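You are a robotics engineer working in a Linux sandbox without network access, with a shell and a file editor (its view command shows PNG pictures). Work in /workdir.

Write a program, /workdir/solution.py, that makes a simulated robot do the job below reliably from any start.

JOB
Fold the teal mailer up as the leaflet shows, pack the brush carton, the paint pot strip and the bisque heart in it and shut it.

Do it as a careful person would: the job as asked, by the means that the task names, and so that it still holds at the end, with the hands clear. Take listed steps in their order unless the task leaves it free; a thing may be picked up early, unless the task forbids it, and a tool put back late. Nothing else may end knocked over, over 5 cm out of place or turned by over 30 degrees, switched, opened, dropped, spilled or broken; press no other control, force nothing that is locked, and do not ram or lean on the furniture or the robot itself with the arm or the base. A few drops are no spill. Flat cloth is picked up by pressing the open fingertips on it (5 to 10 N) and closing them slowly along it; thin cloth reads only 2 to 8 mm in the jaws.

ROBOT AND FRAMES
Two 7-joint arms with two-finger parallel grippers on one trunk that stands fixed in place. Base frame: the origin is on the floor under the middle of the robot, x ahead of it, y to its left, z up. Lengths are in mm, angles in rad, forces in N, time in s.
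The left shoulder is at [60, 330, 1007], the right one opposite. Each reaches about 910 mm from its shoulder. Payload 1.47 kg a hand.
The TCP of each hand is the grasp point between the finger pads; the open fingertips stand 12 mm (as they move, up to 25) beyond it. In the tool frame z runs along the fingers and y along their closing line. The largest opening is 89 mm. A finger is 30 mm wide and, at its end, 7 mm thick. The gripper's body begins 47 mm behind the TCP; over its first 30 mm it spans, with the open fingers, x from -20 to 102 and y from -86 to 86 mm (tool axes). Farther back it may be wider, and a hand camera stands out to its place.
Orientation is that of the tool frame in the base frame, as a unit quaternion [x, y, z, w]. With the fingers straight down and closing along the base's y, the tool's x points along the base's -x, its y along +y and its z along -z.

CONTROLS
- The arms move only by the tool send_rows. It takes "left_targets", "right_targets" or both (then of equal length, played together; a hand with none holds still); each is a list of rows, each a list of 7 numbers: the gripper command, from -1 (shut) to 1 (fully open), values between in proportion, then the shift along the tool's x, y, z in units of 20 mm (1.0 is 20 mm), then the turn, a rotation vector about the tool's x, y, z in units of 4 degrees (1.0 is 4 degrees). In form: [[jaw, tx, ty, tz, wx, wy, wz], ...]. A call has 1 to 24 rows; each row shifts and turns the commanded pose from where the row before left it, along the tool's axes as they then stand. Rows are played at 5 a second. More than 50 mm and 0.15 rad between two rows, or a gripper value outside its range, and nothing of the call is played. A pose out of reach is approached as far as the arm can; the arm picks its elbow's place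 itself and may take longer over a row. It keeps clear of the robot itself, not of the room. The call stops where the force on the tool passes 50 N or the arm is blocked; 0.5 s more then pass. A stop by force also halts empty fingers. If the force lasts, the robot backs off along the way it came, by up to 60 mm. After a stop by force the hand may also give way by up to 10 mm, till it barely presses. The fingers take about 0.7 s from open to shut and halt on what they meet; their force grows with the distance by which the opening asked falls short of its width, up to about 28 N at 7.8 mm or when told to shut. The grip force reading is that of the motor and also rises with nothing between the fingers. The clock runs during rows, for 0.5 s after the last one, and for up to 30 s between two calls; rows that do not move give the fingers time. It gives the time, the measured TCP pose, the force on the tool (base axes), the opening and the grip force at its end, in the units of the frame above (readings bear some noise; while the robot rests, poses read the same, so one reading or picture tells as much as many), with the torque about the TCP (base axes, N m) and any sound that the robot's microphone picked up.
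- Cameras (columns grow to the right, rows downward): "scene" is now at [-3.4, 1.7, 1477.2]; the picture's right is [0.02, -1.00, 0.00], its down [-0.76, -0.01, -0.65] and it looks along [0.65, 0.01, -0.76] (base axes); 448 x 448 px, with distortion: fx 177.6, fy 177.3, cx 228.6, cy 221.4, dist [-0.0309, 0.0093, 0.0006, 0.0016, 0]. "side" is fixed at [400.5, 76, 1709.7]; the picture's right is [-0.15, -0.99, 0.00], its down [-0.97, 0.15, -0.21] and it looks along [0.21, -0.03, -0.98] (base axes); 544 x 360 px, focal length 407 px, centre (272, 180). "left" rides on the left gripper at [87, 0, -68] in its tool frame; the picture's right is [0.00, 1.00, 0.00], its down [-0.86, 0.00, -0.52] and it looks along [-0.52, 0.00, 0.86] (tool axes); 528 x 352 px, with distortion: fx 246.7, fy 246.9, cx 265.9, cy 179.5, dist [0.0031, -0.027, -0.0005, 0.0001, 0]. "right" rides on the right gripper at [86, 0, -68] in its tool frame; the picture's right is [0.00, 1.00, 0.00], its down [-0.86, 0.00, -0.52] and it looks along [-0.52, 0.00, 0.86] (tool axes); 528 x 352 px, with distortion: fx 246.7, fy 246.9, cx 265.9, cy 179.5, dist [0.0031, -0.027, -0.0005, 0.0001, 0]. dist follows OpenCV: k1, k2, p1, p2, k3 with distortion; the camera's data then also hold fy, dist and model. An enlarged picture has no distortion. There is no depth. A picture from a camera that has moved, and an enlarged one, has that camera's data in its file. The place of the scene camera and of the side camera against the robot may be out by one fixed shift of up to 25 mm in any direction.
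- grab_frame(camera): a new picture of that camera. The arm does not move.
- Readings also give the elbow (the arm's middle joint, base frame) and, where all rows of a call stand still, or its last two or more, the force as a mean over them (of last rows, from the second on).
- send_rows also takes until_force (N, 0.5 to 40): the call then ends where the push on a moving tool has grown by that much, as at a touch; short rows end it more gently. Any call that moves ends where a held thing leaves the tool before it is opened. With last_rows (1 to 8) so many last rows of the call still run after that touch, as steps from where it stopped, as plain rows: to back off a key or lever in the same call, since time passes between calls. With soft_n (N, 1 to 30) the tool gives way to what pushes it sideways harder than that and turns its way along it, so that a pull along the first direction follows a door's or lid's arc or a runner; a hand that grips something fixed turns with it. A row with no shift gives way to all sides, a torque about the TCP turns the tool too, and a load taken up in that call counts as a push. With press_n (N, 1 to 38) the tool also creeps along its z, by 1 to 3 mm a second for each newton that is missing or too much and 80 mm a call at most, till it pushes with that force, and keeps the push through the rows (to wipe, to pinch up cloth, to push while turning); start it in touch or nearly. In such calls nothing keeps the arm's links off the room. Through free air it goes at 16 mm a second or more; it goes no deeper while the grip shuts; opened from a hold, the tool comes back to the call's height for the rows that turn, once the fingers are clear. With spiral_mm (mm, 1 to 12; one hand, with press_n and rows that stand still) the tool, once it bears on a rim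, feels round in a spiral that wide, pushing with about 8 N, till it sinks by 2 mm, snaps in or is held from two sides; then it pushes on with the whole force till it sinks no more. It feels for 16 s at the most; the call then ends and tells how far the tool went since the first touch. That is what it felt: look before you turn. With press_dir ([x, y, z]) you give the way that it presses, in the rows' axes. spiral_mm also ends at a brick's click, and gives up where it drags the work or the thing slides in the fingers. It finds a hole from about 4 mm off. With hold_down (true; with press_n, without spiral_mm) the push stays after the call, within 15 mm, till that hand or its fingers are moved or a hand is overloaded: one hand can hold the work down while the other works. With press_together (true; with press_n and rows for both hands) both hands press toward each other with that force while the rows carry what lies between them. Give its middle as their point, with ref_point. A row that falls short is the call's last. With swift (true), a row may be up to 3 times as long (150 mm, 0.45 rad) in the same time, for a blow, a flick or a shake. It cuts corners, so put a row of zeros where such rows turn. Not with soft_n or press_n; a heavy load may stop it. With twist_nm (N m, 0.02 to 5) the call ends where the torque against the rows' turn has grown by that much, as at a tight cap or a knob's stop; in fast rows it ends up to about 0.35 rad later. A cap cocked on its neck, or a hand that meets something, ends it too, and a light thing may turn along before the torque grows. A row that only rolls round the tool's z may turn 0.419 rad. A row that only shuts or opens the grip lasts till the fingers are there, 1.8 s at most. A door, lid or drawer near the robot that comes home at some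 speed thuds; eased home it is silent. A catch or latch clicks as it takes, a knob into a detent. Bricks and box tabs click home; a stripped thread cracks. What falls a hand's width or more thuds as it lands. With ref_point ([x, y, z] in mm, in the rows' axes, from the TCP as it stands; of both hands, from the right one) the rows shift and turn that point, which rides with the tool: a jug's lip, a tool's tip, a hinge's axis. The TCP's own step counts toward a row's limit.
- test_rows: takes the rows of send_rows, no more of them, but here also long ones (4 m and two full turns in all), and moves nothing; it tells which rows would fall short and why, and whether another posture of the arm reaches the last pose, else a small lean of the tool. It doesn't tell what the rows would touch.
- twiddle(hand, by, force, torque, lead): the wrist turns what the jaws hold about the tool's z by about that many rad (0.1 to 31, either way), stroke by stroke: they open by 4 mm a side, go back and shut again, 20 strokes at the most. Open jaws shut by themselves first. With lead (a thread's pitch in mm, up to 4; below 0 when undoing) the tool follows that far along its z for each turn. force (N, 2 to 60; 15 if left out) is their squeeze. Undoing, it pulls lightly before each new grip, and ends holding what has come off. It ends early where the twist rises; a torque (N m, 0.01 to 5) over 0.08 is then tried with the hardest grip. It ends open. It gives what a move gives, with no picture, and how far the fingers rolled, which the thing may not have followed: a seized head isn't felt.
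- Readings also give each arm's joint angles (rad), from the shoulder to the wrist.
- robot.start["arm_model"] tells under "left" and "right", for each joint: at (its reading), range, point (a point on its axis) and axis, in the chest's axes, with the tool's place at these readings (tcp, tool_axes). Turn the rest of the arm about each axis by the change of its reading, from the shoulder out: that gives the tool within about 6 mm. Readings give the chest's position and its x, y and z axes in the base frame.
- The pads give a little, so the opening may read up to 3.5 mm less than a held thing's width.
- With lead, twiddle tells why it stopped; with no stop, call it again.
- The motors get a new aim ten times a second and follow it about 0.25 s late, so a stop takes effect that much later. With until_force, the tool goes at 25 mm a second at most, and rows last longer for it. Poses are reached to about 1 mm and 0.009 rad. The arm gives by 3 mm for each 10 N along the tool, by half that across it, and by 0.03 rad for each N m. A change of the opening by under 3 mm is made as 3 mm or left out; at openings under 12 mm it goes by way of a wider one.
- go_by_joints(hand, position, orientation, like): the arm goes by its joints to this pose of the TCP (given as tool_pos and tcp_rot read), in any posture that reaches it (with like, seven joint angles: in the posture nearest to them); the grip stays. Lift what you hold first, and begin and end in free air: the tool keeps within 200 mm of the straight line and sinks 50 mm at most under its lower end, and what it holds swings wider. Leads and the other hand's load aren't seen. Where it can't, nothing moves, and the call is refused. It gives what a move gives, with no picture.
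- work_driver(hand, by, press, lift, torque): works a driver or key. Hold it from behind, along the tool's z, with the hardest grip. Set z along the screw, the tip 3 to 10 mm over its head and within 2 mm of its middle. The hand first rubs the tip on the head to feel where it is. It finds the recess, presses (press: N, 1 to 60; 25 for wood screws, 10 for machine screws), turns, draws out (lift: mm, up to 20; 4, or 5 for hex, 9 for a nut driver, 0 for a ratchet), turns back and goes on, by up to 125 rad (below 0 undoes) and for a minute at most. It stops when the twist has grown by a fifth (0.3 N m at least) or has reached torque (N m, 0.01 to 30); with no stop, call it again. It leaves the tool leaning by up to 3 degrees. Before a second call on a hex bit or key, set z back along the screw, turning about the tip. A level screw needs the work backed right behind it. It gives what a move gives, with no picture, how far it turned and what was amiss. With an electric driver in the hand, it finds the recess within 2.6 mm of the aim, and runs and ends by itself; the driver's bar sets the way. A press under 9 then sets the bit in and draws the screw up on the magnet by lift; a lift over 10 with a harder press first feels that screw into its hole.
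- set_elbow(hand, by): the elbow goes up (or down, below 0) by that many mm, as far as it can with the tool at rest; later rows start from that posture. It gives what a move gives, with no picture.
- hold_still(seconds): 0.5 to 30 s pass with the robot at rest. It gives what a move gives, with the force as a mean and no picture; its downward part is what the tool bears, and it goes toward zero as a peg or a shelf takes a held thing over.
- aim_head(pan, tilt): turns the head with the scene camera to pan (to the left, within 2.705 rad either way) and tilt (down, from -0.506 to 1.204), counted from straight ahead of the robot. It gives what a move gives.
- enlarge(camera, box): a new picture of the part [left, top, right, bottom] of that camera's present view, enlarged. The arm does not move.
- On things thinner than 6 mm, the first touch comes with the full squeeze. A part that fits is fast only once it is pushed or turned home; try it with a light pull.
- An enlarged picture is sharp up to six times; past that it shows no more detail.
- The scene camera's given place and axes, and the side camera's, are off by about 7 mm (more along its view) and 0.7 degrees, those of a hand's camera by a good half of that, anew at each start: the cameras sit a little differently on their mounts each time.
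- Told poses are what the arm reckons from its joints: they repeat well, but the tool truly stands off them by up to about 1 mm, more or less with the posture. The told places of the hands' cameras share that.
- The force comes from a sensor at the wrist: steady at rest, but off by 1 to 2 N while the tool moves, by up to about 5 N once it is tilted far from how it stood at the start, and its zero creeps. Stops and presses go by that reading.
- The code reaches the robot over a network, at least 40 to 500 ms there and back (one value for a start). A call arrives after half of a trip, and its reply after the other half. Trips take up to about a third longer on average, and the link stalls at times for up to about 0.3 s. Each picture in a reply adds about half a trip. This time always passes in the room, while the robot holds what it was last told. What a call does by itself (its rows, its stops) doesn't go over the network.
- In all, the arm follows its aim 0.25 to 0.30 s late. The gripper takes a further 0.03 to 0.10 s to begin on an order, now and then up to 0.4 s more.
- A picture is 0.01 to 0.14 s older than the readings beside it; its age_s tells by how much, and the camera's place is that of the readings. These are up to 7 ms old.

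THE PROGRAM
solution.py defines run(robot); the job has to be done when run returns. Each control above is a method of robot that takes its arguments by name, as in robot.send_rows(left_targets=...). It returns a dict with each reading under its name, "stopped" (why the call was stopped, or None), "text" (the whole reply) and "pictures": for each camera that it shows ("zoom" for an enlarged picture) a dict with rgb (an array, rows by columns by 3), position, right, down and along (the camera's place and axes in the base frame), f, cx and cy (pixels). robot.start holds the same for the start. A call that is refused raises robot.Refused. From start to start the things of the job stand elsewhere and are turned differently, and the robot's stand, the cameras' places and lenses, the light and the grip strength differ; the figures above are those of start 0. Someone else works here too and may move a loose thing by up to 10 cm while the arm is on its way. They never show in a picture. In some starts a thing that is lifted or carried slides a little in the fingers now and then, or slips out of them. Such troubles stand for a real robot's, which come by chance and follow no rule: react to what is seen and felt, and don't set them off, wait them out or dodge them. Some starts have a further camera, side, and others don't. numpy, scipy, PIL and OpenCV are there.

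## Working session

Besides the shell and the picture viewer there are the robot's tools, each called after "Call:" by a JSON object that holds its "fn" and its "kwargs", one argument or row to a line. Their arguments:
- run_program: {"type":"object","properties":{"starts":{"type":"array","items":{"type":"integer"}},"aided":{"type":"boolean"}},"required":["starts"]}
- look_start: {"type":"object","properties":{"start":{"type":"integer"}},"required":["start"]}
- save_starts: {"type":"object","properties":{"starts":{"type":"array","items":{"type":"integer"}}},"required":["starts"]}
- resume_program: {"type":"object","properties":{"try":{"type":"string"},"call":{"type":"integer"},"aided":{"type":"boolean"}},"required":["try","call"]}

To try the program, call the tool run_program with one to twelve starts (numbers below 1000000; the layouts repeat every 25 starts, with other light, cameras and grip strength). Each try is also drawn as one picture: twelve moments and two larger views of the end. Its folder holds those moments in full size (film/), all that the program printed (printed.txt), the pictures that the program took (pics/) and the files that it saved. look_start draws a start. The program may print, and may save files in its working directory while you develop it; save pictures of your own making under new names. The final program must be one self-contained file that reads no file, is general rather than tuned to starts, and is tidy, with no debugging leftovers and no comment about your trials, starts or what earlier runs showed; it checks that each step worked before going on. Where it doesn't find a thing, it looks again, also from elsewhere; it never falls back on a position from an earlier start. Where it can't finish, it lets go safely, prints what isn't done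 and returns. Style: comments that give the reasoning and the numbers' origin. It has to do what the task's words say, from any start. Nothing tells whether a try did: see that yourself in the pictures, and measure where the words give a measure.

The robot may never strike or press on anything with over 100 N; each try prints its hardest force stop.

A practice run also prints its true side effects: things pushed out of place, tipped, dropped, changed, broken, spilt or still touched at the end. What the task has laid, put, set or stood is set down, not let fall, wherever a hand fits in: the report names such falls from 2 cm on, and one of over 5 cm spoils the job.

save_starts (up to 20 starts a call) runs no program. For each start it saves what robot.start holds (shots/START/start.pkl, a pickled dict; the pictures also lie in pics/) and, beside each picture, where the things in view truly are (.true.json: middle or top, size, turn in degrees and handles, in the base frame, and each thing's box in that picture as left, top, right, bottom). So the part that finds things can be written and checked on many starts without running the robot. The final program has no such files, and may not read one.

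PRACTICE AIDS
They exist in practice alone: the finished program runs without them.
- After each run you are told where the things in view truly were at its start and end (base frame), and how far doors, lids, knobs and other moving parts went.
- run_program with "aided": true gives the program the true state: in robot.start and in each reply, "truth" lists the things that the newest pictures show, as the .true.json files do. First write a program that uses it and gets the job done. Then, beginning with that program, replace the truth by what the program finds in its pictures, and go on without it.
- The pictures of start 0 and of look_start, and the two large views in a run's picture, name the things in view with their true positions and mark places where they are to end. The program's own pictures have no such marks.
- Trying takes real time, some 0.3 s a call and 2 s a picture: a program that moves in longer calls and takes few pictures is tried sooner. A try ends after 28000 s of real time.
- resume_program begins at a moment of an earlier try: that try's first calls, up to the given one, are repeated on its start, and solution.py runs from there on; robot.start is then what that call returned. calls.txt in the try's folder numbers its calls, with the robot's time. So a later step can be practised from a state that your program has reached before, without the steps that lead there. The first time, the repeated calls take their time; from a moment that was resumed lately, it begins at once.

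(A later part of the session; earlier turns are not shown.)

Call:
{"fn": "run_program", "kwargs": {
  "starts": [100,102,103,106,107,108,113,116,117,118,121,122],
  "aided": true
}}

```text
start 100: the program ran to its end; ended at 1214 s after 683 calls; force stops 0; side effects: none; picture: runs/065_start100/film.png
truly, at the start (base frame, mm): teal mailer middle [628.0, 79.0, 752.0], turned -111.0 degrees; brush carton middle [520.0, -159.0, 758.0], turned -104.0 degrees; teal mailer inside top [632.0, 78.0, 753.0], turned -111.0 degrees; paint pot strip middle [764.0, 312.0, 758.0], turned 158.0 degrees; bisque heart middle [699.0, -155.0, 758.0], turned 151.0 degrees; drying fan plug middle [565.0, -372.0, 865.0], turned 0.0 degrees; teal mailer front wall middle [560.0, 105.0, 751.0], turned to 0.0 degrees (shut 90.0, open 0.0); teal mailer left front ear middle [596.0, 198.0, 751.0], turned to -0.0 degrees (shut 90.0, open 0.0); teal mailer right inner wall middle [566.0, -84.0, 752.0], turned to -0.0 degrees (shut 90.0, open 0.0); teal mailer right front ear middle [525.0, 12.0, 751.0], turned to 0.0 degrees (shut 90.0, open 0.0); teal mailer right wall top middle [577.0, -55.0, 752.0], turned to -0.0 degrees (shut 90.0, open 0.0); teal mailer right outer wall middle [589.0, -26.0, 752.0], turned to 0.0 degrees (shut 90.0, open 0.0); teal mailer left outer wall middle [668.0, 184.0, 752.0], turned to 0.0 degrees (shut 90.0, open 0.0); teal mailer left wall top middle [680.0, 214.0, 752.0], turned to 0.0 degrees (shut 90.0, open 0.0); teal mailer left inner wall middle [690.0, 242.0, 752.0], turned to 0.0 degrees (shut 90.0, open 0.0); teal mailer right back ear middle [661.0, -40.0, 752.0], turned to 0.0 degrees (shut 90.0, open 0.0)
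truly, at the end (base frame, mm): teal mailer middle [593.0, 174.0, 751.0], turned -89.0 degrees; brush carton middle [580.0, 174.0, 761.0], turned 91.0 degrees; teal mailer inside top [597.0, 174.0, 753.0], turned -89.0 degrees; paint pot strip middle [614.0, 175.0, 761.0], turned 91.0 degrees; bisque heart middle [597.0, 175.0, 777.0], turned -178.0 degrees; teal mailer left wall top middle [592.0, 254.0, 809.0], turned to 89.5 degrees (shut 90.0, open 0.0); teal mailer right wall top middle [595.0, 94.0, 809.0], turned to 87.0 degrees (shut 90.0, open 0.0); teal mailer left outer wall middle [592.0, 257.0, 780.0], turned to 89.5 degrees (shut 90.0, open 0.0); teal mailer right outer wall middle [595.0, 90.0, 780.0], turned to 89.5 degrees (shut 90.0, open 0.0); teal mailer right front ear middle [569.0, 93.0, 779.0], turned to 89.4 degrees (shut 90.0, open 0.0); teal mailer left front ear middle [565.0, 254.0, 779.0], turned to 89.4 degrees (shut 90.0, open 0.0); teal mailer right inner wall middle [595.0, 98.0, 781.0], turned to 92.3 degrees (shut 90.0, open 0.0); teal mailer left inner wall middle [592.0, 250.0, 781.0], turned to 89.8 degrees (shut 90.0, open 0.0); teal mailer right lid wing middle [597.0, 102.0, 786.0], turned to 89.1 degrees (shut 90.0, open 0.0); teal mailer left lid wing middle [594.0, 244.0, 786.0], turned to 95.1 degrees (shut 90.0, open 0.0); teal mailer left back ear middle [617.0, 255.0, 778.0], turned to 89.4 degrees (shut 90.0, open 0.0)
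truly, parts that move: teal mailer front wall turns from 90 (shut) to 0 (open) degrees: 0 at the start, -1.7 to 137 on the way, 89.3 at the end; teal mailer left front ear turns from 90 (shut) to 0 (open) degrees: -0 at the start, -4.8 to 166.3 on the way, 89.4 at the end; teal mailer right inner wall turns from 90 (shut) to 0 (open) degrees: -0 at the start, -0 to 109.3 on the way, 92.3 at the end; teal mailer right front ear turns from 90 (shut) to 0 (open) degrees: 0 at the start, -4.8 to 166.4 on the way, 89.4 at the end; teal mailer right wall top turns from 90 (shut) to 0 (open) degrees: -0 at the start, -0 to 93.2 on the way, 87 at the end; teal mailer right outer wall turns from 90 (shut) to 0 (open) degrees: 0 at the start, 0 to 90.6 on the way, 89.5 at the end; teal mailer left outer wall turns from 90 (shut) to 0 (open) degrees: 0 at the start, -0.1 to 90.6 on the way, 89.5 at the end; teal mailer left wall top turns from 90 (shut) to 0 (open) degrees: 0 at the start, 0 to 99 on the way, 89.5 at the end
  starting over, as the fingers don't get round the brush carton
The mailer is folded, packed and shut.

start 102: the program ran to its end; ended at 1082 s after 627 calls; force stops 0; side effects: none; picture: runs/065_start102/film.png
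truly, at the start (base frame, mm): teal mailer middle [592.0, 64.0, 751.0], turned -75.0 degrees; brush carton middle [790.0, -256.0, 758.0], turned -161.0 degrees; teal mailer inside top [596.0, 65.0, 753.0], turned -75.0 degrees; paint pot strip middle [741.0, 358.0, 758.0], turned 46.0 degrees; bisque heart middle [547.0, -150.0, 758.0], turned 60.0 degrees; teal mailer left inner wall middle [546.0, 233.0, 751.0], turned to -0.0 degrees (shut 90.0, open 0.0); teal mailer left front ear middle [496.0, 141.0, 751.0], turned to -0.0 degrees (shut 90.0, open 0.0); teal mailer left wall top middle [554.0, 203.0, 751.0], turned to -0.0 degrees (shut 90.0, open 0.0); teal mailer left outer wall middle [563.0, 173.0, 751.0], turned to -0.0 degrees (shut 90.0, open 0.0); drying fan plug middle [565.0, -372.0, 865.0], turned 0.0 degrees; teal mailer right front ear middle [548.0, -51.0, 751.0], turned to -0.0 degrees (shut 90.0, open 0.0); teal mailer left back ear middle [636.0, 179.0, 751.0], turned to 0.0 degrees (shut 90.0, open 0.0); teal mailer front wall middle [521.0, 45.0, 751.0], turned to 0.0 degrees (shut 90.0, open 0.0); teal mailer right inner wall middle [638.0, -104.0, 751.0], turned to -0.0 degrees (shut 90.0, open 0.0); teal mailer right wall top middle [630.0, -74.0, 751.0], turned to -0.0 degrees (shut 90.0, open 0.0); teal mailer right outer wall middle [621.0, -44.0, 751.0], turned to -0.0 degrees (shut 90.0, open 0.0)
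truly, at the end (base frame, mm): teal mailer middle [603.0, 183.0, 751.0], turned -91.0 degrees; brush carton middle [591.0, 182.0, 761.0], turned -91.0 degrees; teal mailer inside top [607.0, 183.0, 753.0], turned -91.0 degrees; paint pot strip middle [627.0, 182.0, 761.0], turned 88.0 degrees; bisque heart middle [608.0, 182.0, 777.0], turned 178.0 degrees; teal mailer left wall top middle [605.0, 263.0, 808.0], turned to 91.2 degrees (shut 90.0, open 0.0); teal mailer right wall top middle [601.0, 103.0, 808.0], turned to 92.1 degrees (shut 90.0, open 0.0); teal mailer left outer wall middle [605.0, 266.0, 780.0], turned to 89.5 degrees (shut 90.0, open 0.0); teal mailer left front ear middle [579.0, 264.0, 779.0], turned to 89.4 degrees (shut 90.0, open 0.0); teal mailer right outer wall middle [601.0, 99.0, 780.0], turned to 89.5 degrees (shut 90.0, open 0.0); teal mailer left inner wall middle [605.0, 259.0, 781.0], turned to 88.1 degrees (shut 90.0, open 0.0); teal mailer left lid wing middle [607.0, 253.0, 786.0], turned to 95.2 degrees (shut 90.0, open 0.0); teal mailer right front ear middle [575.0, 103.0, 779.0], turned to 89.4 degrees (shut 90.0, open 0.0); teal mailer left back ear middle [630.0, 262.0, 778.0], turned to 89.4 degrees (shut 90.0, open 0.0); teal mailer right inner wall middle [601.0, 106.0, 781.0], turned to 87.2 degrees (shut 90.0, open 0.0); teal mailer right lid wing middle [603.0, 110.0, 786.0], turned to 89.0 degrees (shut 90.0, open 0.0)
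truly, parts that move: teal mailer left inner wall turns from 90 (shut) to 0 (open) degrees: -0 at the start, -0 to 108.7 on the way, 88.1 at the end; teal mailer left front ear turns from 90 (shut) to 0 (open) degrees: -0 at the start, -6 to 166.1 on the way, 89.4 at the end; teal mailer left wall top turns from 90 (shut) to 0 (open) degrees: -0 at the start, -0 to 99.1 on the way, 91.2 at the end; teal mailer left outer wall turns from 90 (shut) to 0 (open) degrees: -0 at the start, -0.1 to 90.6 on the way, 89.5 at the end; teal mailer right front ear turns from 90 (shut) to 0 (open) degrees: -0 at the start, -6 to 166.1 on the way, 89.4 at the end; teal mailer left back ear turns from 90 (shut) to 0 (open) degrees: 0 at the start, -27.9 to 172 on the way, 89.4 at the end; teal mailer front wall turns from 90 (shut) to 0 (open) degrees: 0 at the start, -2.2 to 137.7 on the way, 89.2 at the end; teal mailer right inner wall turns from 90 (shut) to 0 (open) degrees: -0 at the start, -0 to 110 on the way, 87.2 at the end
The mailer is folded, packed and shut.

start 103: the program ran to its end; ended at 956 s after 598 calls; force stops 0; side effects: none; picture: runs/065_start103/film.png
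truly, at the start (base frame, mm): teal mailer middle [505.0, 60.0, 751.0], turned -92.0 degrees; brush carton middle [744.0, -162.0, 758.0], turned -123.0 degrees; teal mailer inside top [509.0, 60.0, 753.0], turned -92.0 degrees; paint pot strip middle [551.0, 357.0, 758.0], turned 63.0 degrees; bisque heart middle [542.0, -198.0, 758.0], turned 140.0 degrees; teal mailer left front ear middle [436.0, 162.0, 751.0], turned to -0.0 degrees (shut 90.0, open 0.0); drying fan plug middle [515.0, -322.0, 865.0], turned 0.0 degrees; teal mailer left outer wall middle [509.0, 172.0, 751.0], turned to -0.0 degrees (shut 90.0, open 0.0); teal mailer left wall top middle [510.0, 204.0, 751.0], turned to -0.0 degrees (shut 90.0, open 0.0); teal mailer right front ear middle [429.0, -36.0, 751.0], turned to -0.0 degrees (shut 90.0, open 0.0); teal mailer left inner wall middle [512.0, 235.0, 751.0], turned to -0.0 degrees (shut 90.0, open 0.0); teal mailer front wall middle [431.0, 63.0, 751.0], turned to -0.0 degrees (shut 90.0, open 0.0); teal mailer right inner wall middle [498.0, -115.0, 751.0], turned to -0.0 degrees (shut 90.0, open 0.0); teal mailer right wall top middle [499.0, -84.0, 751.0], turned to -0.0 degrees (shut 90.0, open 0.0); teal mailer right outer wall middle [501.0, -52.0, 751.0], turned to -0.0 degrees (shut 90.0, open 0.0); teal mailer left back ear middle [581.0, 157.0, 751.0], turned to 0.0 degrees (shut 90.0, open 0.0)
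truly, at the end (base frame, mm): teal mailer middle [575.0, 225.0, 751.0], turned -89.0 degrees; brush carton middle [565.0, 224.0, 761.0], turned -89.0 degrees; teal mailer inside top [579.0, 225.0, 753.0], turned -89.0 degrees; paint pot strip middle [598.0, 224.0, 761.0], turned 91.0 degrees; bisque heart middle [582.0, 223.0, 777.0], turned -83.0 degrees; teal mailer left wall top middle [574.0, 305.0, 808.0], turned to 90.9 degrees (shut 90.0, open 0.0); teal mailer right wall top middle [577.0, 145.0, 808.0], turned to 92.1 degrees (shut 90.0, open 0.0); teal mailer left outer wall middle [574.0, 308.0, 780.0], turned to 89.5 degrees (shut 90.0, open 0.0); teal mailer left front ear middle [547.0, 305.0, 779.0], turned to 89.4 degrees (shut 90.0, open 0.0); teal mailer left inner wall middle [574.0, 301.0, 781.0], turned to 88.4 degrees (shut 90.0, open 0.0); teal mailer right outer wall middle [577.0, 141.0, 780.0], turned to 89.5 degrees (shut 90.0, open 0.0); teal mailer left lid wing middle [576.0, 296.0, 786.0], turned to 92.7 degrees (shut 90.0, open 0.0); teal mailer right front ear middle [550.0, 144.0, 779.0], turned to 89.3 degrees (shut 90.0, open 0.0); teal mailer left back ear middle [599.0, 306.0, 778.0], turned to 89.4 degrees (shut 90.0, open 0.0); teal mailer right inner wall middle [577.0, 149.0, 781.0], turned to 87.2 degrees (shut 90.0, open 0.0); teal mailer right lid wing middle [578.0, 153.0, 786.0], turned to 89.0 degrees (shut 90.0, open 0.0)
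truly, parts that move: teal mailer left front ear turns from 90 (shut) to 0 (open) degrees: -0 at the start, -6.1 to 167.4 on the way, 89.4 at the end; teal mailer left outer wall turns from 90 (shut) to 0 (open) degrees: -0 at the start, -2.1 to 90.5 on the way, 89.5 at the end; teal mailer left wall top turns from 90 (shut) to 0 (open) degrees: -0 at the start, -0 to 99.3 on the way, 90.9 at the end; teal mailer right front ear turns from 90 (shut) to 0 (open) degrees: -0 at the start, -6.1 to 164 on the way, 89.3 at the end; teal mailer left inner wall turns from 90 (shut) to 0 (open) degrees: -0 at the start, -0 to 108.6 on the way, 88.4 at the end; teal mailer front wall turns from 90 (shut) to 0 (open) degrees: -0 at the start, -1.7 to 137.6 on the way, 89.2 at the end; teal mailer right inner wall turns from 90 (shut) to 0 (open) degrees: -0 at the start, -0 to 110 on the way, 87.2 at the end; teal mailer right wall top turns from 90 (shut) to 0 (open) degrees: -0 at the start, -0 to 92.1 on the way, 92.1 at the end
The mailer is folded, packed and shut.

start 106: the program ran to its end; ended at 980 s after 583 calls; force stops 0; side effects: none; picture: runs/065_start106/film.png
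truly, at the start (base frame, mm): teal mailer middle [576.0, 113.0, 751.0], turned -125.0 degrees; brush carton middle [756.0, -226.0, 758.0], turned 111.0 degrees; teal mailer inside top [579.0, 111.0, 753.0], turned -125.0 degrees; paint pot strip middle [533.0, 317.0, 758.0], turned 97.0 degrees; bisque heart middle [651.0, -131.0, 758.0], turned -107.0 degrees; teal mailer front wall middle [516.0, 156.0, 751.0], turned to 0.0 degrees (shut 90.0, open 0.0); drying fan plug middle [515.0, -372.0, 865.0], turned 0.0 degrees; teal mailer right front ear middle [459.0, 74.0, 751.0], turned to -0.0 degrees (shut 90.0, open 0.0); teal mailer left front ear middle [574.0, 236.0, 751.0], turned to -0.0 degrees (shut 90.0, open 0.0); teal mailer right outer wall middle [511.0, 22.0, 751.0], turned to -0.0 degrees (shut 90.0, open 0.0); teal mailer right wall top middle [493.0, -4.0, 751.0], turned to -0.0 degrees (shut 90.0, open 0.0); teal mailer right inner wall middle [475.0, -29.0, 751.0], turned to -0.0 degrees (shut 90.0, open 0.0); teal mailer left outer wall middle [641.0, 204.0, 751.0], turned to -0.0 degrees (shut 90.0, open 0.0); teal mailer left wall top middle [659.0, 230.0, 751.0], turned to -0.0 degrees (shut 90.0, open 0.0); teal mailer back wall middle [636.0, 70.0, 751.0], turned to -0.0 degrees (shut 90.0, open 0.0); teal mailer right back ear middle [577.0, -10.0, 751.0], turned to 0.0 degrees (shut 90.0, open 0.0)
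truly, at the end (base frame, mm): teal mailer middle [580.0, 180.0, 751.0], turned -90.0 degrees; brush carton middle [570.0, 177.0, 761.0], turned -91.0 degrees; teal mailer inside top [584.0, 180.0, 753.0], turned -90.0 degrees; paint pot strip middle [605.0, 175.0, 761.0], turned -90.0 degrees; bisque heart middle [587.0, 177.0, 777.0], turned 0.0 degrees; teal mailer left wall top middle [581.0, 260.0, 808.0], turned to 92.3 degrees (shut 90.0, open 0.0); teal mailer right wall top middle [580.0, 100.0, 808.0], turned to 92.5 degrees (shut 90.0, open 0.0); teal mailer left outer wall middle [581.0, 263.0, 780.0], turned to 89.5 degrees (shut 90.0, open 0.0); teal mailer left front ear middle [554.0, 260.0, 779.0], turned to 89.5 degrees (shut 90.0, open 0.0); teal mailer left inner wall middle [581.0, 256.0, 781.0], turned to 86.9 degrees (shut 90.0, open 0.0); teal mailer right outer wall middle [580.0, 96.0, 780.0], turned to 89.5 degrees (shut 90.0, open 0.0); teal mailer left lid wing middle [582.0, 250.0, 786.0], turned to 94.4 degrees (shut 90.0, open 0.0); teal mailer left back ear middle [606.0, 260.0, 778.0], turned to 89.4 degrees (shut 90.0, open 0.0); teal mailer right front ear middle [553.0, 100.0, 779.0], turned to 89.4 degrees (shut 90.0, open 0.0); teal mailer right inner wall middle [580.0, 103.0, 781.0], turned to 86.8 degrees (shut 90.0, open 0.0); teal mailer right lid wing middle [581.0, 107.0, 786.0], turned to 89.1 degrees (shut 90.0, open 0.0)
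truly, parts that move: teal mailer front wall turns from 90 (shut) to 0 (open) degrees: 0 at the start, -2.3 to 137.5 on the way, 89.2 at the end; teal mailer right front ear turns from 90 (shut) to 0 (open) degrees: -0 at the start, -5.6 to 164.5 on the way, 89.4 at the end; teal mailer left front ear turns from 90 (shut) to 0 (open) degrees: -0 at the start, -5.6 to 167.3 on the way, 89.5 at the end; teal mailer right outer wall turns from 90 (shut) to 0 (open) degrees: -0 at the start, -0 to 90.6 on the way, 89.5 at the end; teal mailer right wall top turns from 90 (shut) to 0 (open) degrees: -0 at the start, -0 to 92.5 on the way, 92.5 at the end; teal mailer right inner wall turns from 90 (shut) to 0 (open) degrees: -0 at the start, -0 to 110 on the way, 86.8 at the end; teal mailer left outer wall turns from 90 (shut) to 0 (open) degrees: -0 at the start, -1.5 to 90.6 on the way, 89.5 at the end; teal mailer left wall top turns from 90 (shut) to 0 (open) degrees: -0 at the start, -0 to 99.1 on the way, 92.3 at the end
The mailer is folded, packed and shut.

start 107: the program ran to its end; ended at 962 s after 609 calls; force stops 0; side effects: none; picture: runs/065_start107/film.png
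truly, at the start (base frame, mm): teal mailer middle [601.0, 23.0, 751.0], turned -60.0 degrees; brush carton middle [742.0, -223.0, 758.0], turned 166.0 degrees; teal mailer inside top [604.0, 25.0, 753.0], turned -60.0 degrees; paint pot strip middle [712.0, 310.0, 758.0], turned 18.0 degrees; bisque heart middle [789.0, -59.0, 758.0], turned 121.0 degrees; drying fan plug middle [565.0, -372.0, 865.0], turned 0.0 degrees; teal mailer right front ear middle [588.0, -99.0, 751.0], turned to -0.0 degrees (shut 90.0, open 0.0); teal mailer left inner wall middle [513.0, 174.0, 751.0], turned to -0.0 degrees (shut 90.0, open 0.0); teal mailer left wall top middle [529.0, 147.0, 751.0], turned to -0.0 degrees (shut 90.0, open 0.0); teal mailer left front ear middle [488.0, 73.0, 751.0], turned to -0.0 degrees (shut 90.0, open 0.0); teal mailer left outer wall middle [545.0, 120.0, 751.0], turned to -0.0 degrees (shut 90.0, open 0.0); teal mailer right inner wall middle [688.0, -128.0, 751.0], turned to -0.0 degrees (shut 90.0, open 0.0); teal mailer right wall top middle [673.0, -102.0, 751.0], turned to -0.0 degrees (shut 90.0, open 0.0); teal mailer right outer wall middle [657.0, -74.0, 751.0], turned to -0.0 degrees (shut 90.0, open 0.0); teal mailer front wall middle [537.0, -14.0, 751.0], turned to 0.0 degrees (shut 90.0, open 0.0); teal mailer left back ear middle [614.0, 145.0, 751.0], turned to 0.0 degrees (shut 90.0, open 0.0)
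truly, at the end (base frame, mm): teal mailer middle [599.0, 180.0, 751.0], turned -92.0 degrees; brush carton middle [587.0, 180.0, 761.0], turned -93.0 degrees; teal mailer inside top [603.0, 180.0, 753.0], turned -92.0 degrees; paint pot strip middle [621.0, 177.0, 761.0], turned 87.0 degrees; bisque heart middle [607.0, 177.0, 777.0], turned 89.0 degrees; teal mailer left wall top middle [602.0, 260.0, 808.0], turned to 90.6 degrees (shut 90.0, open 0.0); teal mailer right wall top middle [596.0, 100.0, 808.0], turned to 92.0 degrees (shut 90.0, open 0.0); teal mailer left outer wall middle [602.0, 263.0, 780.0], turned to 89.5 degrees (shut 90.0, open 0.0); teal mailer left front ear middle [576.0, 261.0, 779.0], turned to 89.4 degrees (shut 90.0, open 0.0); teal mailer right outer wall middle [596.0, 96.0, 780.0], turned to 89.5 degrees (shut 90.0, open 0.0); teal mailer left inner wall middle [602.0, 256.0, 781.0], turned to 88.7 degrees (shut 90.0, open 0.0); teal mailer right front ear middle [569.0, 101.0, 779.0], turned to 89.4 degrees (shut 90.0, open 0.0); teal mailer left lid wing middle [603.0, 250.0, 786.0], turned to 94.2 degrees (shut 90.0, open 0.0); teal mailer right inner wall middle [596.0, 103.0, 781.0], turned to 87.3 degrees (shut 90.0, open 0.0); teal mailer right lid wing middle [598.0, 107.0, 786.0], turned to 89.1 degrees (shut 90.0, open 0.0); teal mailer right back ear middle [621.0, 99.0, 778.0], turned to 89.4 degrees (shut 90.0, open 0.0)
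truly, parts that move: teal mailer right front ear turns from 90 (shut) to 0 (open) degrees: -0 at the start, -4.5 to 166.1 on the way, 89.4 at the end; teal mailer left inner wall turns from 90 (shut) to 0 (open) degrees: -0 at the start, -0 to 108.8 on the way, 88.7 at the end; teal mailer left wall top turns from 90 (shut) to 0 (open) degrees: -0 at the start, -0 to 99.1 on the way, 90.6 at the end; teal mailer left front ear turns from 90 (shut) to 0 (open) degrees: -0 at the start, -4.5 to 166.1 on the way, 89.4 at the end; teal mailer left outer wall turns from 90 (shut) to 0 (open) degrees: -0 at the start, -0.5 to 90.5 on the way, 89.5 at the end; teal mailer right inner wall turns from 90 (shut) to 0 (open) degrees: -0 at the start, -0 to 109.8 on the way, 87.3 at the end; teal mailer right wall top turns from 90 (shut) to 0 (open) degrees: -0 at the start, -0 to 92 on the way, 92 at the end; teal mailer right outer wall turns from 90 (shut) to 0 (open) degrees: -0 at the start, -0 to 90.6 on the way, 89.5 at the end
The mailer is folded, packed and shut.

start 108: the program ran to its end; ended at 1094 s after 599 calls; force stops 0; side effects: none; picture: runs/065_start108/film.png
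truly, at the start (base frame, mm): teal mailer middle [538.0, -20.0, 751.0], turned -105.0 degrees; brush carton middle [749.0, -222.0, 758.0], turned 16.0 degrees; teal mailer inside top [542.0, -21.0, 753.0], turned -105.0 degrees; paint pot strip middle [508.0, 271.0, 758.0], turned -48.0 degrees; bisque heart middle [582.0, -317.0, 758.0], turned 61.0 degrees; drying fan plug middle [515.0, -472.0, 865.0], turned 0.0 degrees; teal mailer right inner wall middle [494.0, -189.0, 751.0], turned to -0.0 degrees (shut 90.0, open 0.0); teal mailer right wall top middle [502.0, -159.0, 751.0], turned to -0.0 degrees (shut 90.0, open 0.0); drying fan cord middle [538.0, -570.0, 765.0]; teal mailer right back ear middle [583.0, -134.0, 751.0], turned to 0.0 degrees (shut 90.0, open 0.0); teal mailer right lid wing middle [656.0, -146.0, 751.0], turned to 0.0 degrees (shut 90.0, open 0.0); teal mailer right outer wall middle [510.0, -128.0, 751.0], turned to -0.0 degrees (shut 90.0, open 0.0); teal mailer left front ear middle [493.0, 95.0, 751.0], turned to -0.0 degrees (shut 90.0, open 0.0); teal mailer right front ear middle [443.0, -98.0, 751.0], turned to -0.0 degrees (shut 90.0, open 0.0); teal mailer front wall middle [467.0, -1.0, 751.0], turned to 0.0 degrees (shut 90.0, open 0.0); teal mailer left outer wall middle [566.0, 89.0, 751.0], turned to -0.0 degrees (shut 90.0, open 0.0)
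truly, at the end (base frame, mm): teal mailer middle [576.0, 93.0, 751.0], turned -91.0 degrees; brush carton middle [565.0, 90.0, 761.0], turned -92.0 degrees; teal mailer inside top [580.0, 92.0, 753.0], turned -91.0 degrees; paint pot strip middle [600.0, 90.0, 761.0], turned 88.0 degrees; bisque heart middle [581.0, 92.0, 777.0], turned 179.0 degrees; teal mailer left wall top middle [578.0, 173.0, 809.0], turned to 89.7 degrees (shut 90.0, open 0.0); teal mailer right wall top middle [574.0, 12.0, 808.0], turned to 92.2 degrees (shut 90.0, open 0.0); teal mailer left outer wall middle [578.0, 176.0, 780.0], turned to 89.5 degrees (shut 90.0, open 0.0); teal mailer right outer wall middle [574.0, 9.0, 780.0], turned to 89.5 degrees (shut 90.0, open 0.0); teal mailer left front ear middle [552.0, 173.0, 779.0], turned to 89.4 degrees (shut 90.0, open 0.0); teal mailer right front ear middle [548.0, 13.0, 779.0], turned to 89.3 degrees (shut 90.0, open 0.0); teal mailer left inner wall middle [578.0, 169.0, 781.0], turned to 89.6 degrees (shut 90.0, open 0.0); teal mailer right inner wall middle [574.0, 16.0, 781.0], turned to 87.1 degrees (shut 90.0, open 0.0); teal mailer right lid wing middle [576.0, 20.0, 786.0], turned to 89.1 degrees (shut 90.0, open 0.0); teal mailer left lid wing middle [579.0, 163.0, 786.0], turned to 95.2 degrees (shut 90.0, open 0.0); teal mailer right back ear middle [599.0, 12.0, 778.0], turned to 89.4 degrees (shut 90.0, open 0.0)
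truly, parts that move: teal mailer right inner wall turns from 90 (shut) to 0 (open) degrees: -0 at the start, -0 to 109.1 on the way, 87.1 at the end; teal mailer right wall top turns from 90 (shut) to 0 (open) degrees: -0 at the start, -0 to 92.2 on the way, 92.2 at the end; teal mailer right back ear turns from 90 (shut) to 0 (open) degrees: 0 at the start, -31.9 to 172 on the way, 89.4 at the end; teal mailer right lid wing turns from 90 (shut) to 0 (open) degrees: 0 at the start, 0 to 172 on the way, 89.1 at the end; teal mailer right outer wall turns from 90 (shut) to 0 (open) degrees: -0 at the start, -0 to 90.6 on the way, 89.5 at the end; teal mailer left front ear turns from 90 (shut) to 0 (open) degrees: -0 at the start, -6.4 to 166.4 on the way, 89.4 at the end; teal mailer right front ear turns from 90 (shut) to 0 (open) degrees: -0 at the start, -6.4 to 166.5 on the way, 89.3 at the end; teal mailer front wall turns from 90 (shut) to 0 (open) degrees: 0 at the start, -2.3 to 137.7 on the way, 89.3 at the end
The mailer is folded, packed and shut.

start 113: the program ran to its end; ended at 949 s after 569 calls; force stops 0; side effects: none; picture: runs/065_start113/film.png
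truly, at the start (base frame, mm): teal mailer middle [564.0, -7.0, 751.0], turned -112.0 degrees; brush carton middle [695.0, -283.0, 758.0], turned 51.0 degrees; teal mailer inside top [568.0, -8.0, 753.0], turned -112.0 degrees; paint pot strip middle [549.0, 260.0, 758.0], turned 172.0 degrees; bisque heart middle [579.0, -236.0, 758.0], turned -124.0 degrees; teal mailer left front ear middle [535.0, 113.0, 751.0], turned to -0.0 degrees (shut 90.0, open 0.0); teal mailer front wall middle [496.0, 21.0, 751.0], turned to 0.0 degrees (shut 90.0, open 0.0); teal mailer left outer wall middle [606.0, 97.0, 751.0], turned to -0.0 degrees (shut 90.0, open 0.0); teal mailer left wall top middle [618.0, 127.0, 751.0], turned to -0.0 degrees (shut 90.0, open 0.0); teal mailer left inner wall middle [630.0, 155.0, 751.0], turned to -0.0 degrees (shut 90.0, open 0.0); drying fan plug middle [515.0, -422.0, 865.0], turned 0.0 degrees; teal mailer right front ear middle [460.0, -72.0, 751.0], turned to -0.0 degrees (shut 90.0, open 0.0); teal mailer right inner wall middle [499.0, -169.0, 751.0], turned to -0.0 degrees (shut 90.0, open 0.0); teal mailer left back ear middle [669.0, 58.0, 751.0], turned to 0.0 degrees (shut 90.0, open 0.0); teal mailer right wall top middle [510.0, -140.0, 751.0], turned to -0.0 degrees (shut 90.0, open 0.0); teal mailer right outer wall middle [522.0, -111.0, 751.0], turned to -0.0 degrees (shut 90.0, open 0.0)
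truly, at the end (base frame, mm): teal mailer middle [579.0, 128.0, 751.0], turned -90.0 degrees; brush carton middle [568.0, 126.0, 761.0], turned -91.0 degrees; teal mailer inside top [583.0, 128.0, 753.0], turned -90.0 degrees; paint pot strip middle [602.0, 125.0, 761.0], turned -90.0 degrees; bisque heart middle [588.0, 126.0, 777.0], turned 0.0 degrees; teal mailer left wall top middle [580.0, 208.0, 808.0], turned to 92.5 degrees (shut 90.0, open 0.0); teal mailer right wall top middle [579.0, 47.0, 808.0], turned to 92.5 degrees (shut 90.0, open 0.0); teal mailer left outer wall middle [580.0, 211.0, 780.0], turned to 89.5 degrees (shut 90.0, open 0.0); teal mailer left front ear middle [554.0, 208.0, 779.0], turned to 89.4 degrees (shut 90.0, open 0.0); teal mailer right outer wall middle [579.0, 44.0, 780.0], turned to 89.5 degrees (shut 90.0, open 0.0); teal mailer left inner wall middle [580.0, 204.0, 781.0], turned to 86.7 degrees (shut 90.0, open 0.0); teal mailer right front ear middle [552.0, 48.0, 779.0], turned to 89.3 degrees (shut 90.0, open 0.0); teal mailer left lid wing middle [581.0, 198.0, 786.0], turned to 94.5 degrees (shut 90.0, open 0.0); teal mailer right inner wall middle [579.0, 51.0, 781.0], turned to 86.8 degrees (shut 90.0, open 0.0); teal mailer right lid wing middle [580.0, 55.0, 786.0], turned to 89.2 degrees (shut 90.0, open 0.0); teal mailer left back ear middle [605.0, 208.0, 778.0], turned to 89.4 degrees (shut 90.0, open 0.0)
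truly, parts that move: teal mailer left front ear turns from 90 (shut) to 0 (open) degrees: -0 at the start, -7.5 to 167.3 on the way, 89.4 at the end; teal mailer front wall turns from 90 (shut) to 0 (open) degrees: 0 at the start, -2.2 to 138.3 on the way, 89.2 at the end; teal mailer left outer wall turns from 90 (shut) to 0 (open) degrees: -0 at the start, -0 to 90.5 on the way, 89.5 at the end; teal mailer left wall top turns from 90 (shut) to 0 (open) degrees: -0 at the start, -0 to 99.3 on the way, 92.5 at the end; teal mailer left inner wall turns from 90 (shut) to 0 (open) degrees: -0 at the start, -0 to 109 on the way, 86.7 at the end; teal mailer right front ear turns from 90 (shut) to 0 (open) degrees: -0 at the start, -7.5 to 167.1 on the way, 89.3 at the end; teal mailer right inner wall turns from 90 (shut) to 0 (open) degrees: -0 at the start, -0 to 109.1 on the way, 86.8 at the end; teal mailer left back ear turns from 90 (shut) to 0 (open) degrees: 0 at the start, -27.9 to 172 on the way, 89.4 at the end
The mailer is folded, packed and shut.

start 116: the program ran to its end; ended at 1046 s after 649 calls; force stops 0; side effects: none; picture: runs/065_start116/film.png
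truly, at the start (base frame, mm): teal mailer middle [559.0, 62.0, 751.0], turned -66.0 degrees; brush carton middle [769.0, -75.0, 758.0], turned -33.0 degrees; teal mailer inside top [562.0, 64.0, 753.0], turned -66.0 degrees; paint pot strip middle [772.0, 377.0, 758.0], turned -123.0 degrees; bisque heart middle [511.0, -119.0, 758.0], turned 33.0 degrees; teal mailer left inner wall middle [487.0, 222.0, 751.0], turned to -0.0 degrees (shut 90.0, open 0.0); teal mailer left wall top middle [500.0, 194.0, 751.0], turned to -0.0 degrees (shut 90.0, open 0.0); teal mailer left outer wall middle [513.0, 164.0, 751.0], turned to -0.0 degrees (shut 90.0, open 0.0); teal mailer left back ear middle [584.0, 183.0, 751.0], turned to 0.0 degrees (shut 90.0, open 0.0); teal mailer left front ear middle [452.0, 124.0, 751.0], turned to -0.0 degrees (shut 90.0, open 0.0); teal mailer left lid wing middle [654.0, 206.0, 751.0], turned to 0.0 degrees (shut 90.0, open 0.0); teal mailer back wall middle [626.0, 92.0, 751.0], turned to -0.0 degrees (shut 90.0, open 0.0); teal mailer front wall middle [491.0, 32.0, 751.0], turned to 0.0 degrees (shut 90.0, open 0.0); teal mailer lid middle [692.0, 122.0, 751.0], turned to -0.0 degrees (shut 90.0, open 0.0); drying fan plug middle [515.0, -322.0, 865.0], turned 0.0 degrees; teal mailer right front ear middle [533.0, -58.0, 751.0], turned to -0.0 degrees (shut 90.0, open 0.0)
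truly, at the end (base frame, mm): teal mailer middle [577.0, 220.0, 751.0], turned -90.0 degrees; brush carton middle [565.0, 221.0, 761.0], turned -90.0 degrees; teal mailer inside top [581.0, 220.0, 753.0], turned -90.0 degrees; paint pot strip middle [600.0, 219.0, 761.0], turned -90.0 degrees; bisque heart middle [580.0, 226.0, 777.0], turned 136.0 degrees; teal mailer left wall top middle [577.0, 300.0, 809.0], turned to 88.9 degrees (shut 90.0, open 0.0); teal mailer right wall top middle [577.0, 139.0, 808.0], turned to 92.1 degrees (shut 90.0, open 0.0); teal mailer left outer wall middle [577.0, 303.0, 780.0], turned to 89.5 degrees (shut 90.0, open 0.0); teal mailer left front ear middle [551.0, 300.0, 779.0], turned to 89.4 degrees (shut 90.0, open 0.0); teal mailer left inner wall middle [577.0, 296.0, 781.0], turned to 90.4 degrees (shut 90.0, open 0.0); teal mailer right outer wall middle [577.0, 136.0, 780.0], turned to 89.5 degrees (shut 90.0, open 0.0); teal mailer left lid wing middle [579.0, 290.0, 786.0], turned to 94.3 degrees (shut 90.0, open 0.0); teal mailer right front ear middle [551.0, 140.0, 779.0], turned to 89.4 degrees (shut 90.0, open 0.0); teal mailer left back ear middle [602.0, 300.0, 778.0], turned to 89.4 degrees (shut 90.0, open 0.0); teal mailer right inner wall middle [577.0, 143.0, 781.0], turned to 87.2 degrees (shut 90.0, open 0.0); teal mailer right lid wing middle [579.0, 147.0, 786.0], turned to 89.0 degrees (shut 90.0, open 0.0)
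truly, parts that move: teal mailer left inner wall turns from 90 (shut) to 0 (open) degrees: -0 at the start, -0 to 109.3 on the way, 90.4 at the end; teal mailer left wall top turns from 90 (shut) to 0 (open) degrees: -0 at the start, -0 to 98.3 on the way, 88.9 at the end; teal mailer left outer wall turns from 90 (shut) to 0 (open) degrees: -0 at the start, -2.7 to 90.6 on the way, 89.5 at the end; teal mailer left back ear turns from 90 (shut) to 0 (open) degrees: 0 at the start, -36.1 to 172 on the way, 89.4 at the end; teal mailer left front ear turns from 90 (shut) to 0 (open) degrees: -0 at the start, -5 to 167.7 on the way, 89.4 at the end; teal mailer left lid wing turns from 90 (shut) to 0 (open) degrees: 0 at the start, 0 to 172 on the way, 94.3 at the end; teal mailer back wall turns from 90 (shut) to 0 (open) degrees: -0 at the start, -0.1 to 148.9 on the way, 91.3 at the end; teal mailer front wall turns from 90 (shut) to 0 (open) degrees: 0 at the start, -1.9 to 137.2 on the way, 89.2 at the end
The mailer is folded, packed and shut.

start 117: the program ran to its end; ended at 1070 s after 566 calls; force stops 0; side effects: none; picture: runs/065_start117/film.png
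truly, at the start (base frame, mm): teal mailer middle [537.0, 80.0, 751.0], turned -122.0 degrees; brush carton middle [701.0, -199.0, 758.0], turned 163.0 degrees; teal mailer inside top [541.0, 78.0, 753.0], turned -122.0 degrees; paint pot strip middle [534.0, 282.0, 758.0], turned 57.0 degrees; bisque heart middle [501.0, -205.0, 758.0], turned -78.0 degrees; teal mailer right inner wall middle [444.0, -68.0, 751.0], turned to -0.0 degrees (shut 90.0, open 0.0); teal mailer right wall top middle [460.0, -41.0, 751.0], turned to -0.0 degrees (shut 90.0, open 0.0); drying fan plug middle [515.0, -372.0, 865.0], turned 0.0 degrees; teal mailer right outer wall middle [477.0, -14.0, 751.0], turned to -0.0 degrees (shut 90.0, open 0.0); teal mailer right back ear middle [545.0, -43.0, 751.0], turned to 0.0 degrees (shut 90.0, open 0.0); teal mailer front wall middle [475.0, 120.0, 751.0], turned to 0.0 degrees (shut 90.0, open 0.0); teal mailer left front ear middle [530.0, 203.0, 751.0], turned to -0.0 degrees (shut 90.0, open 0.0); teal mailer right front ear middle [423.0, 35.0, 751.0], turned to -0.0 degrees (shut 90.0, open 0.0); teal mailer right lid wing middle [611.0, -76.0, 751.0], turned to 0.0 degrees (shut 90.0, open 0.0); teal mailer left outer wall middle [597.0, 175.0, 751.0], turned to -0.0 degrees (shut 90.0, open 0.0); teal mailer left wall top middle [615.0, 201.0, 751.0], turned to -0.0 degrees (shut 90.0, open 0.0)
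truly, at the end (base frame, mm): teal mailer middle [573.0, 173.0, 751.0], turned -91.0 degrees; brush carton middle [560.0, 171.0, 761.0], turned -92.0 degrees; teal mailer inside top [577.0, 173.0, 753.0], turned -91.0 degrees; paint pot strip middle [595.0, 170.0, 761.0], turned 89.0 degrees; bisque heart middle [579.0, 171.0, 777.0], turned -1.0 degrees; teal mailer left wall top middle [574.0, 253.0, 808.0], turned to 93.5 degrees (shut 90.0, open 0.0); teal mailer right wall top middle [571.0, 92.0, 808.0], turned to 92.3 degrees (shut 90.0, open 0.0); teal mailer left outer wall middle [574.0, 256.0, 780.0], turned to 89.5 degrees (shut 90.0, open 0.0); teal mailer left front ear middle [548.0, 253.0, 779.0], turned to 89.4 degrees (shut 90.0, open 0.0); teal mailer right outer wall middle [571.0, 89.0, 780.0], turned to 89.5 degrees (shut 90.0, open 0.0); teal mailer left inner wall middle [574.0, 249.0, 780.0], turned to 85.8 degrees (shut 90.0, open 0.0); teal mailer left lid wing middle [576.0, 243.0, 786.0], turned to 94.2 degrees (shut 90.0, open 0.0); teal mailer right front ear middle [545.0, 93.0, 779.0], turned to 89.4 degrees (shut 90.0, open 0.0); teal mailer left back ear middle [600.0, 252.0, 778.0], turned to 89.4 degrees (shut 90.0, open 0.0); teal mailer right inner wall middle [571.0, 96.0, 781.0], turned to 87.0 degrees (shut 90.0, open 0.0); teal mailer right lid wing middle [573.0, 100.0, 786.0], turned to 89.0 degrees (shut 90.0, open 0.0)
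truly, parts that move: teal mailer right inner wall turns from 90 (shut) to 0 (open) degrees: -0 at the start, -0 to 109.2 on the way, 87 at the end; teal mailer right wall top turns from 90 (shut) to 0 (open) degrees: -0 at the start, -0 to 92.3 on the way, 92.3 at the end; teal mailer right outer wall turns from 90 (shut) to 0 (open) degrees: -0 at the start, -0.3 to 90.6 on the way, 89.5 at the end; teal mailer right back ear turns from 90 (shut) to 0 (open) degrees: 0 at the start, -31.8 to 172 on the way, 89.4 at the end; teal mailer front wall turns from 90 (shut) to 0 (open) degrees: 0 at the start, -2 to 137.3 on the way, 89.2 at the end; teal mailer left front ear turns from 90 (shut) to 0 (open) degrees: -0 at the start, -5.2 to 168.5 on the way, 89.4 at the end; teal mailer right front ear turns from 90 (shut) to 0 (open) degrees: -0 at the start, -5.2 to 166.1 on the way, 89.4 at the end; teal mailer right lid wing turns from 90 (shut) to 0 (open) degrees: 0 at the start, -0.1 to 172 on the way, 89 at the end
The mailer is folded, packed and shut.

start 118: the program ran to its end; ended at 1270 s after 604 calls; force stops 0; side effects: none; picture: runs/065_start118/film.png
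truly, at the start (base frame, mm): teal mailer middle [592.0, -118.0, 751.0], turned -110.0 degrees; brush carton middle [717.0, -356.0, 758.0], turned 10.0 degrees; teal mailer inside top [595.0, -119.0, 753.0], turned -110.0 degrees; paint pot strip middle [689.0, 220.0, 758.0], turned -102.0 degrees; bisque heart middle [622.0, -328.0, 758.0], turned -72.0 degrees; teal mailer left front ear middle [558.0, 0.0, 751.0], turned to -0.0 degrees (shut 90.0, open 0.0); teal mailer front wall middle [522.0, -93.0, 751.0], turned to 0.0 degrees (shut 90.0, open 0.0); teal mailer left wall top middle [641.0, 17.0, 751.0], turned to -0.0 degrees (shut 90.0, open 0.0); teal mailer left outer wall middle [630.0, -13.0, 751.0], turned to -0.0 degrees (shut 90.0, open 0.0); teal mailer left inner wall middle [651.0, 46.0, 751.0], turned to -0.0 degrees (shut 90.0, open 0.0); teal mailer right front ear middle [489.0, -187.0, 751.0], turned to -0.0 degrees (shut 90.0, open 0.0); teal mailer right inner wall middle [532.0, -282.0, 751.0], turned to -0.0 degrees (shut 90.0, open 0.0); teal mailer right wall top middle [542.0, -253.0, 751.0], turned to -0.0 degrees (shut 90.0, open 0.0); drying fan plug middle [515.0, -522.0, 865.0], turned 0.0 degrees; teal mailer right outer wall middle [553.0, -223.0, 751.0], turned to -0.0 degrees (shut 90.0, open 0.0); teal mailer left back ear middle [694.0, -49.0, 751.0], turned to 0.0 degrees (shut 90.0, open 0.0)
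truly, at the end (base frame, mm): teal mailer middle [578.0, 92.0, 751.0], turned -90.0 degrees; brush carton middle [565.0, 90.0, 761.0], turned 90.0 degrees; teal mailer inside top [582.0, 92.0, 753.0], turned -90.0 degrees; paint pot strip middle [601.0, 90.0, 761.0], turned 90.0 degrees; bisque heart middle [584.0, 91.0, 777.0], turned 90.0 degrees; teal mailer left wall top middle [577.0, 172.0, 808.0], turned to 91.0 degrees (shut 90.0, open 0.0); teal mailer right wall top middle [578.0, 12.0, 808.0], turned to 91.9 degrees (shut 90.0, open 0.0); teal mailer left outer wall middle [577.0, 175.0, 780.0], turned to 89.5 degrees (shut 90.0, open 0.0); teal mailer left front ear middle [551.0, 172.0, 779.0], turned to 89.4 degrees (shut 90.0, open 0.0); teal mailer right outer wall middle [578.0, 8.0, 780.0], turned to 89.5 degrees (shut 90.0, open 0.0); teal mailer left inner wall middle [577.0, 168.0, 781.0], turned to 88.2 degrees (shut 90.0, open 0.0); teal mailer right front ear middle [552.0, 12.0, 779.0], turned to 89.4 degrees (shut 90.0, open 0.0); teal mailer left lid wing middle [579.0, 162.0, 786.0], turned to 96.0 degrees (shut 90.0, open 0.0); teal mailer left back ear middle [603.0, 172.0, 778.0], turned to 89.4 degrees (shut 90.0, open 0.0); teal mailer right inner wall middle [578.0, 16.0, 781.0], turned to 87.3 degrees (shut 90.0, open 0.0); teal mailer right lid wing middle [580.0, 20.0, 786.0], turned to 89.0 degrees (shut 90.0, open 0.0)
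truly, parts that move: teal mailer left front ear turns from 90 (shut) to 0 (open) degrees: -0 at the start, -6.6 to 168.3 on the way, 89.4 at the end; teal mailer front wall turns from 90 (shut) to 0 (open) degrees: 0 at the start, -2.1 to 137.9 on the way, 89.2 at the end; teal mailer left wall top turns from 90 (shut) to 0 (open) degrees: -0 at the start, -0 to 98.9 on the way, 91 at the end; teal mailer left outer wall turns from 90 (shut) to 0 (open) degrees: -0 at the start, -0.1 to 90.6 on the way, 89.5 at the end; teal mailer left inner wall turns from 90 (shut) to 0 (open) degrees: -0 at the start, -0 to 109.2 on the way, 88.2 at the end; teal mailer right front ear turns from 90 (shut) to 0 (open) degrees: -0 at the start, -6.6 to 163.8 on the way, 89.4 at the end; teal mailer right inner wall turns from 90 (shut) to 0 (open) degrees: -0 at the start, -0 to 109.4 on the way, 87.3 at the end; teal mailer right wall top turns from 90 (shut) to 0 (open) degrees: -0 at the start, -0 to 93.5 on the way, 91.9 at the end
The mailer is folded, packed and shut.

start 121: the program ran to its end; ended at 1230 s after 666 calls; force stops 0; side effects: none; picture: runs/065_start121/film.png
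truly, at the start (base frame, mm): teal mailer middle [578.0, 17.0, 751.0], turned -121.0 degrees; brush carton middle [776.0, -261.0, 758.0], turned 115.0 degrees; teal mailer inside top [581.0, 15.0, 753.0], turned -121.0 degrees; paint pot strip middle [766.0, 278.0, 758.0], turned -118.0 degrees; bisque heart middle [581.0, -175.0, 758.0], turned 150.0 degrees; teal mailer right inner wall middle [487.0, -132.0, 751.0], turned to -0.0 degrees (shut 90.0, open 0.0); teal mailer right wall top middle [503.0, -106.0, 751.0], turned to -0.0 degrees (shut 90.0, open 0.0); drying fan plug middle [515.0, -422.0, 865.0], turned 0.0 degrees; teal mailer front wall middle [515.0, 55.0, 751.0], turned to 0.0 degrees (shut 90.0, open 0.0); teal mailer left front ear middle [568.0, 140.0, 751.0], turned to -0.0 degrees (shut 90.0, open 0.0); teal mailer right outer wall middle [520.0, -79.0, 751.0], turned to -0.0 degrees (shut 90.0, open 0.0); teal mailer right front ear middle [464.0, -30.0, 751.0], turned to -0.0 degrees (shut 90.0, open 0.0); teal mailer right back ear middle [588.0, -106.0, 751.0], turned to 0.0 degrees (shut 90.0, open 0.0); teal mailer left outer wall middle [636.0, 113.0, 751.0], turned to -0.0 degrees (shut 90.0, open 0.0); teal mailer left wall top middle [653.0, 140.0, 751.0], turned to -0.0 degrees (shut 90.0, open 0.0); teal mailer left inner wall middle [669.0, 166.0, 751.0], turned to -0.0 degrees (shut 90.0, open 0.0)
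truly, at the end (base frame, mm): teal mailer middle [571.0, 118.0, 751.0], turned -89.0 degrees; brush carton middle [559.0, 120.0, 761.0], turned 90.0 degrees; teal mailer inside top [575.0, 118.0, 753.0], turned -89.0 degrees; paint pot strip middle [593.0, 118.0, 761.0], turned -89.0 degrees; bisque heart middle [581.0, -175.0, 758.0], turned 150.0 degrees; teal mailer left lid wing middle [621.0, 211.0, 852.0], turned to -0.5 degrees (shut 90.0, open 0.0); teal mailer right lid wing middle [623.0, 26.0, 852.0], turned to -0.0 degrees (shut 90.0, open 0.0); teal mailer left wall top middle [570.0, 198.0, 809.0], turned to 89.7 degrees (shut 90.0, open 0.0); teal mailer right wall top middle [572.0, 38.0, 809.0], turned to 89.9 degrees (shut 90.0, open 0.0); teal mailer tuck flap middle [629.0, 119.0, 921.0], turned to -1.0 degrees (shut 90.0, open 0.0); teal mailer left outer wall middle [570.0, 201.0, 780.0], turned to 89.5 degrees (shut 90.0, open 0.0); teal mailer right outer wall middle [572.0, 34.0, 780.0], turned to 89.5 degrees (shut 90.0, open 0.0); teal mailer left inner wall middle [570.0, 194.0, 781.0], turned to 89.6 degrees (shut 90.0, open 0.0); teal mailer right front ear middle [546.0, 37.0, 778.0], turned to 89.4 degrees (shut 90.0, open 0.0); teal mailer left front ear middle [544.0, 198.0, 778.0], turned to 89.4 degrees (shut 90.0, open 0.0); teal mailer right inner wall middle [572.0, 41.0, 781.0], turned to 89.4 degrees (shut 90.0, open 0.0)
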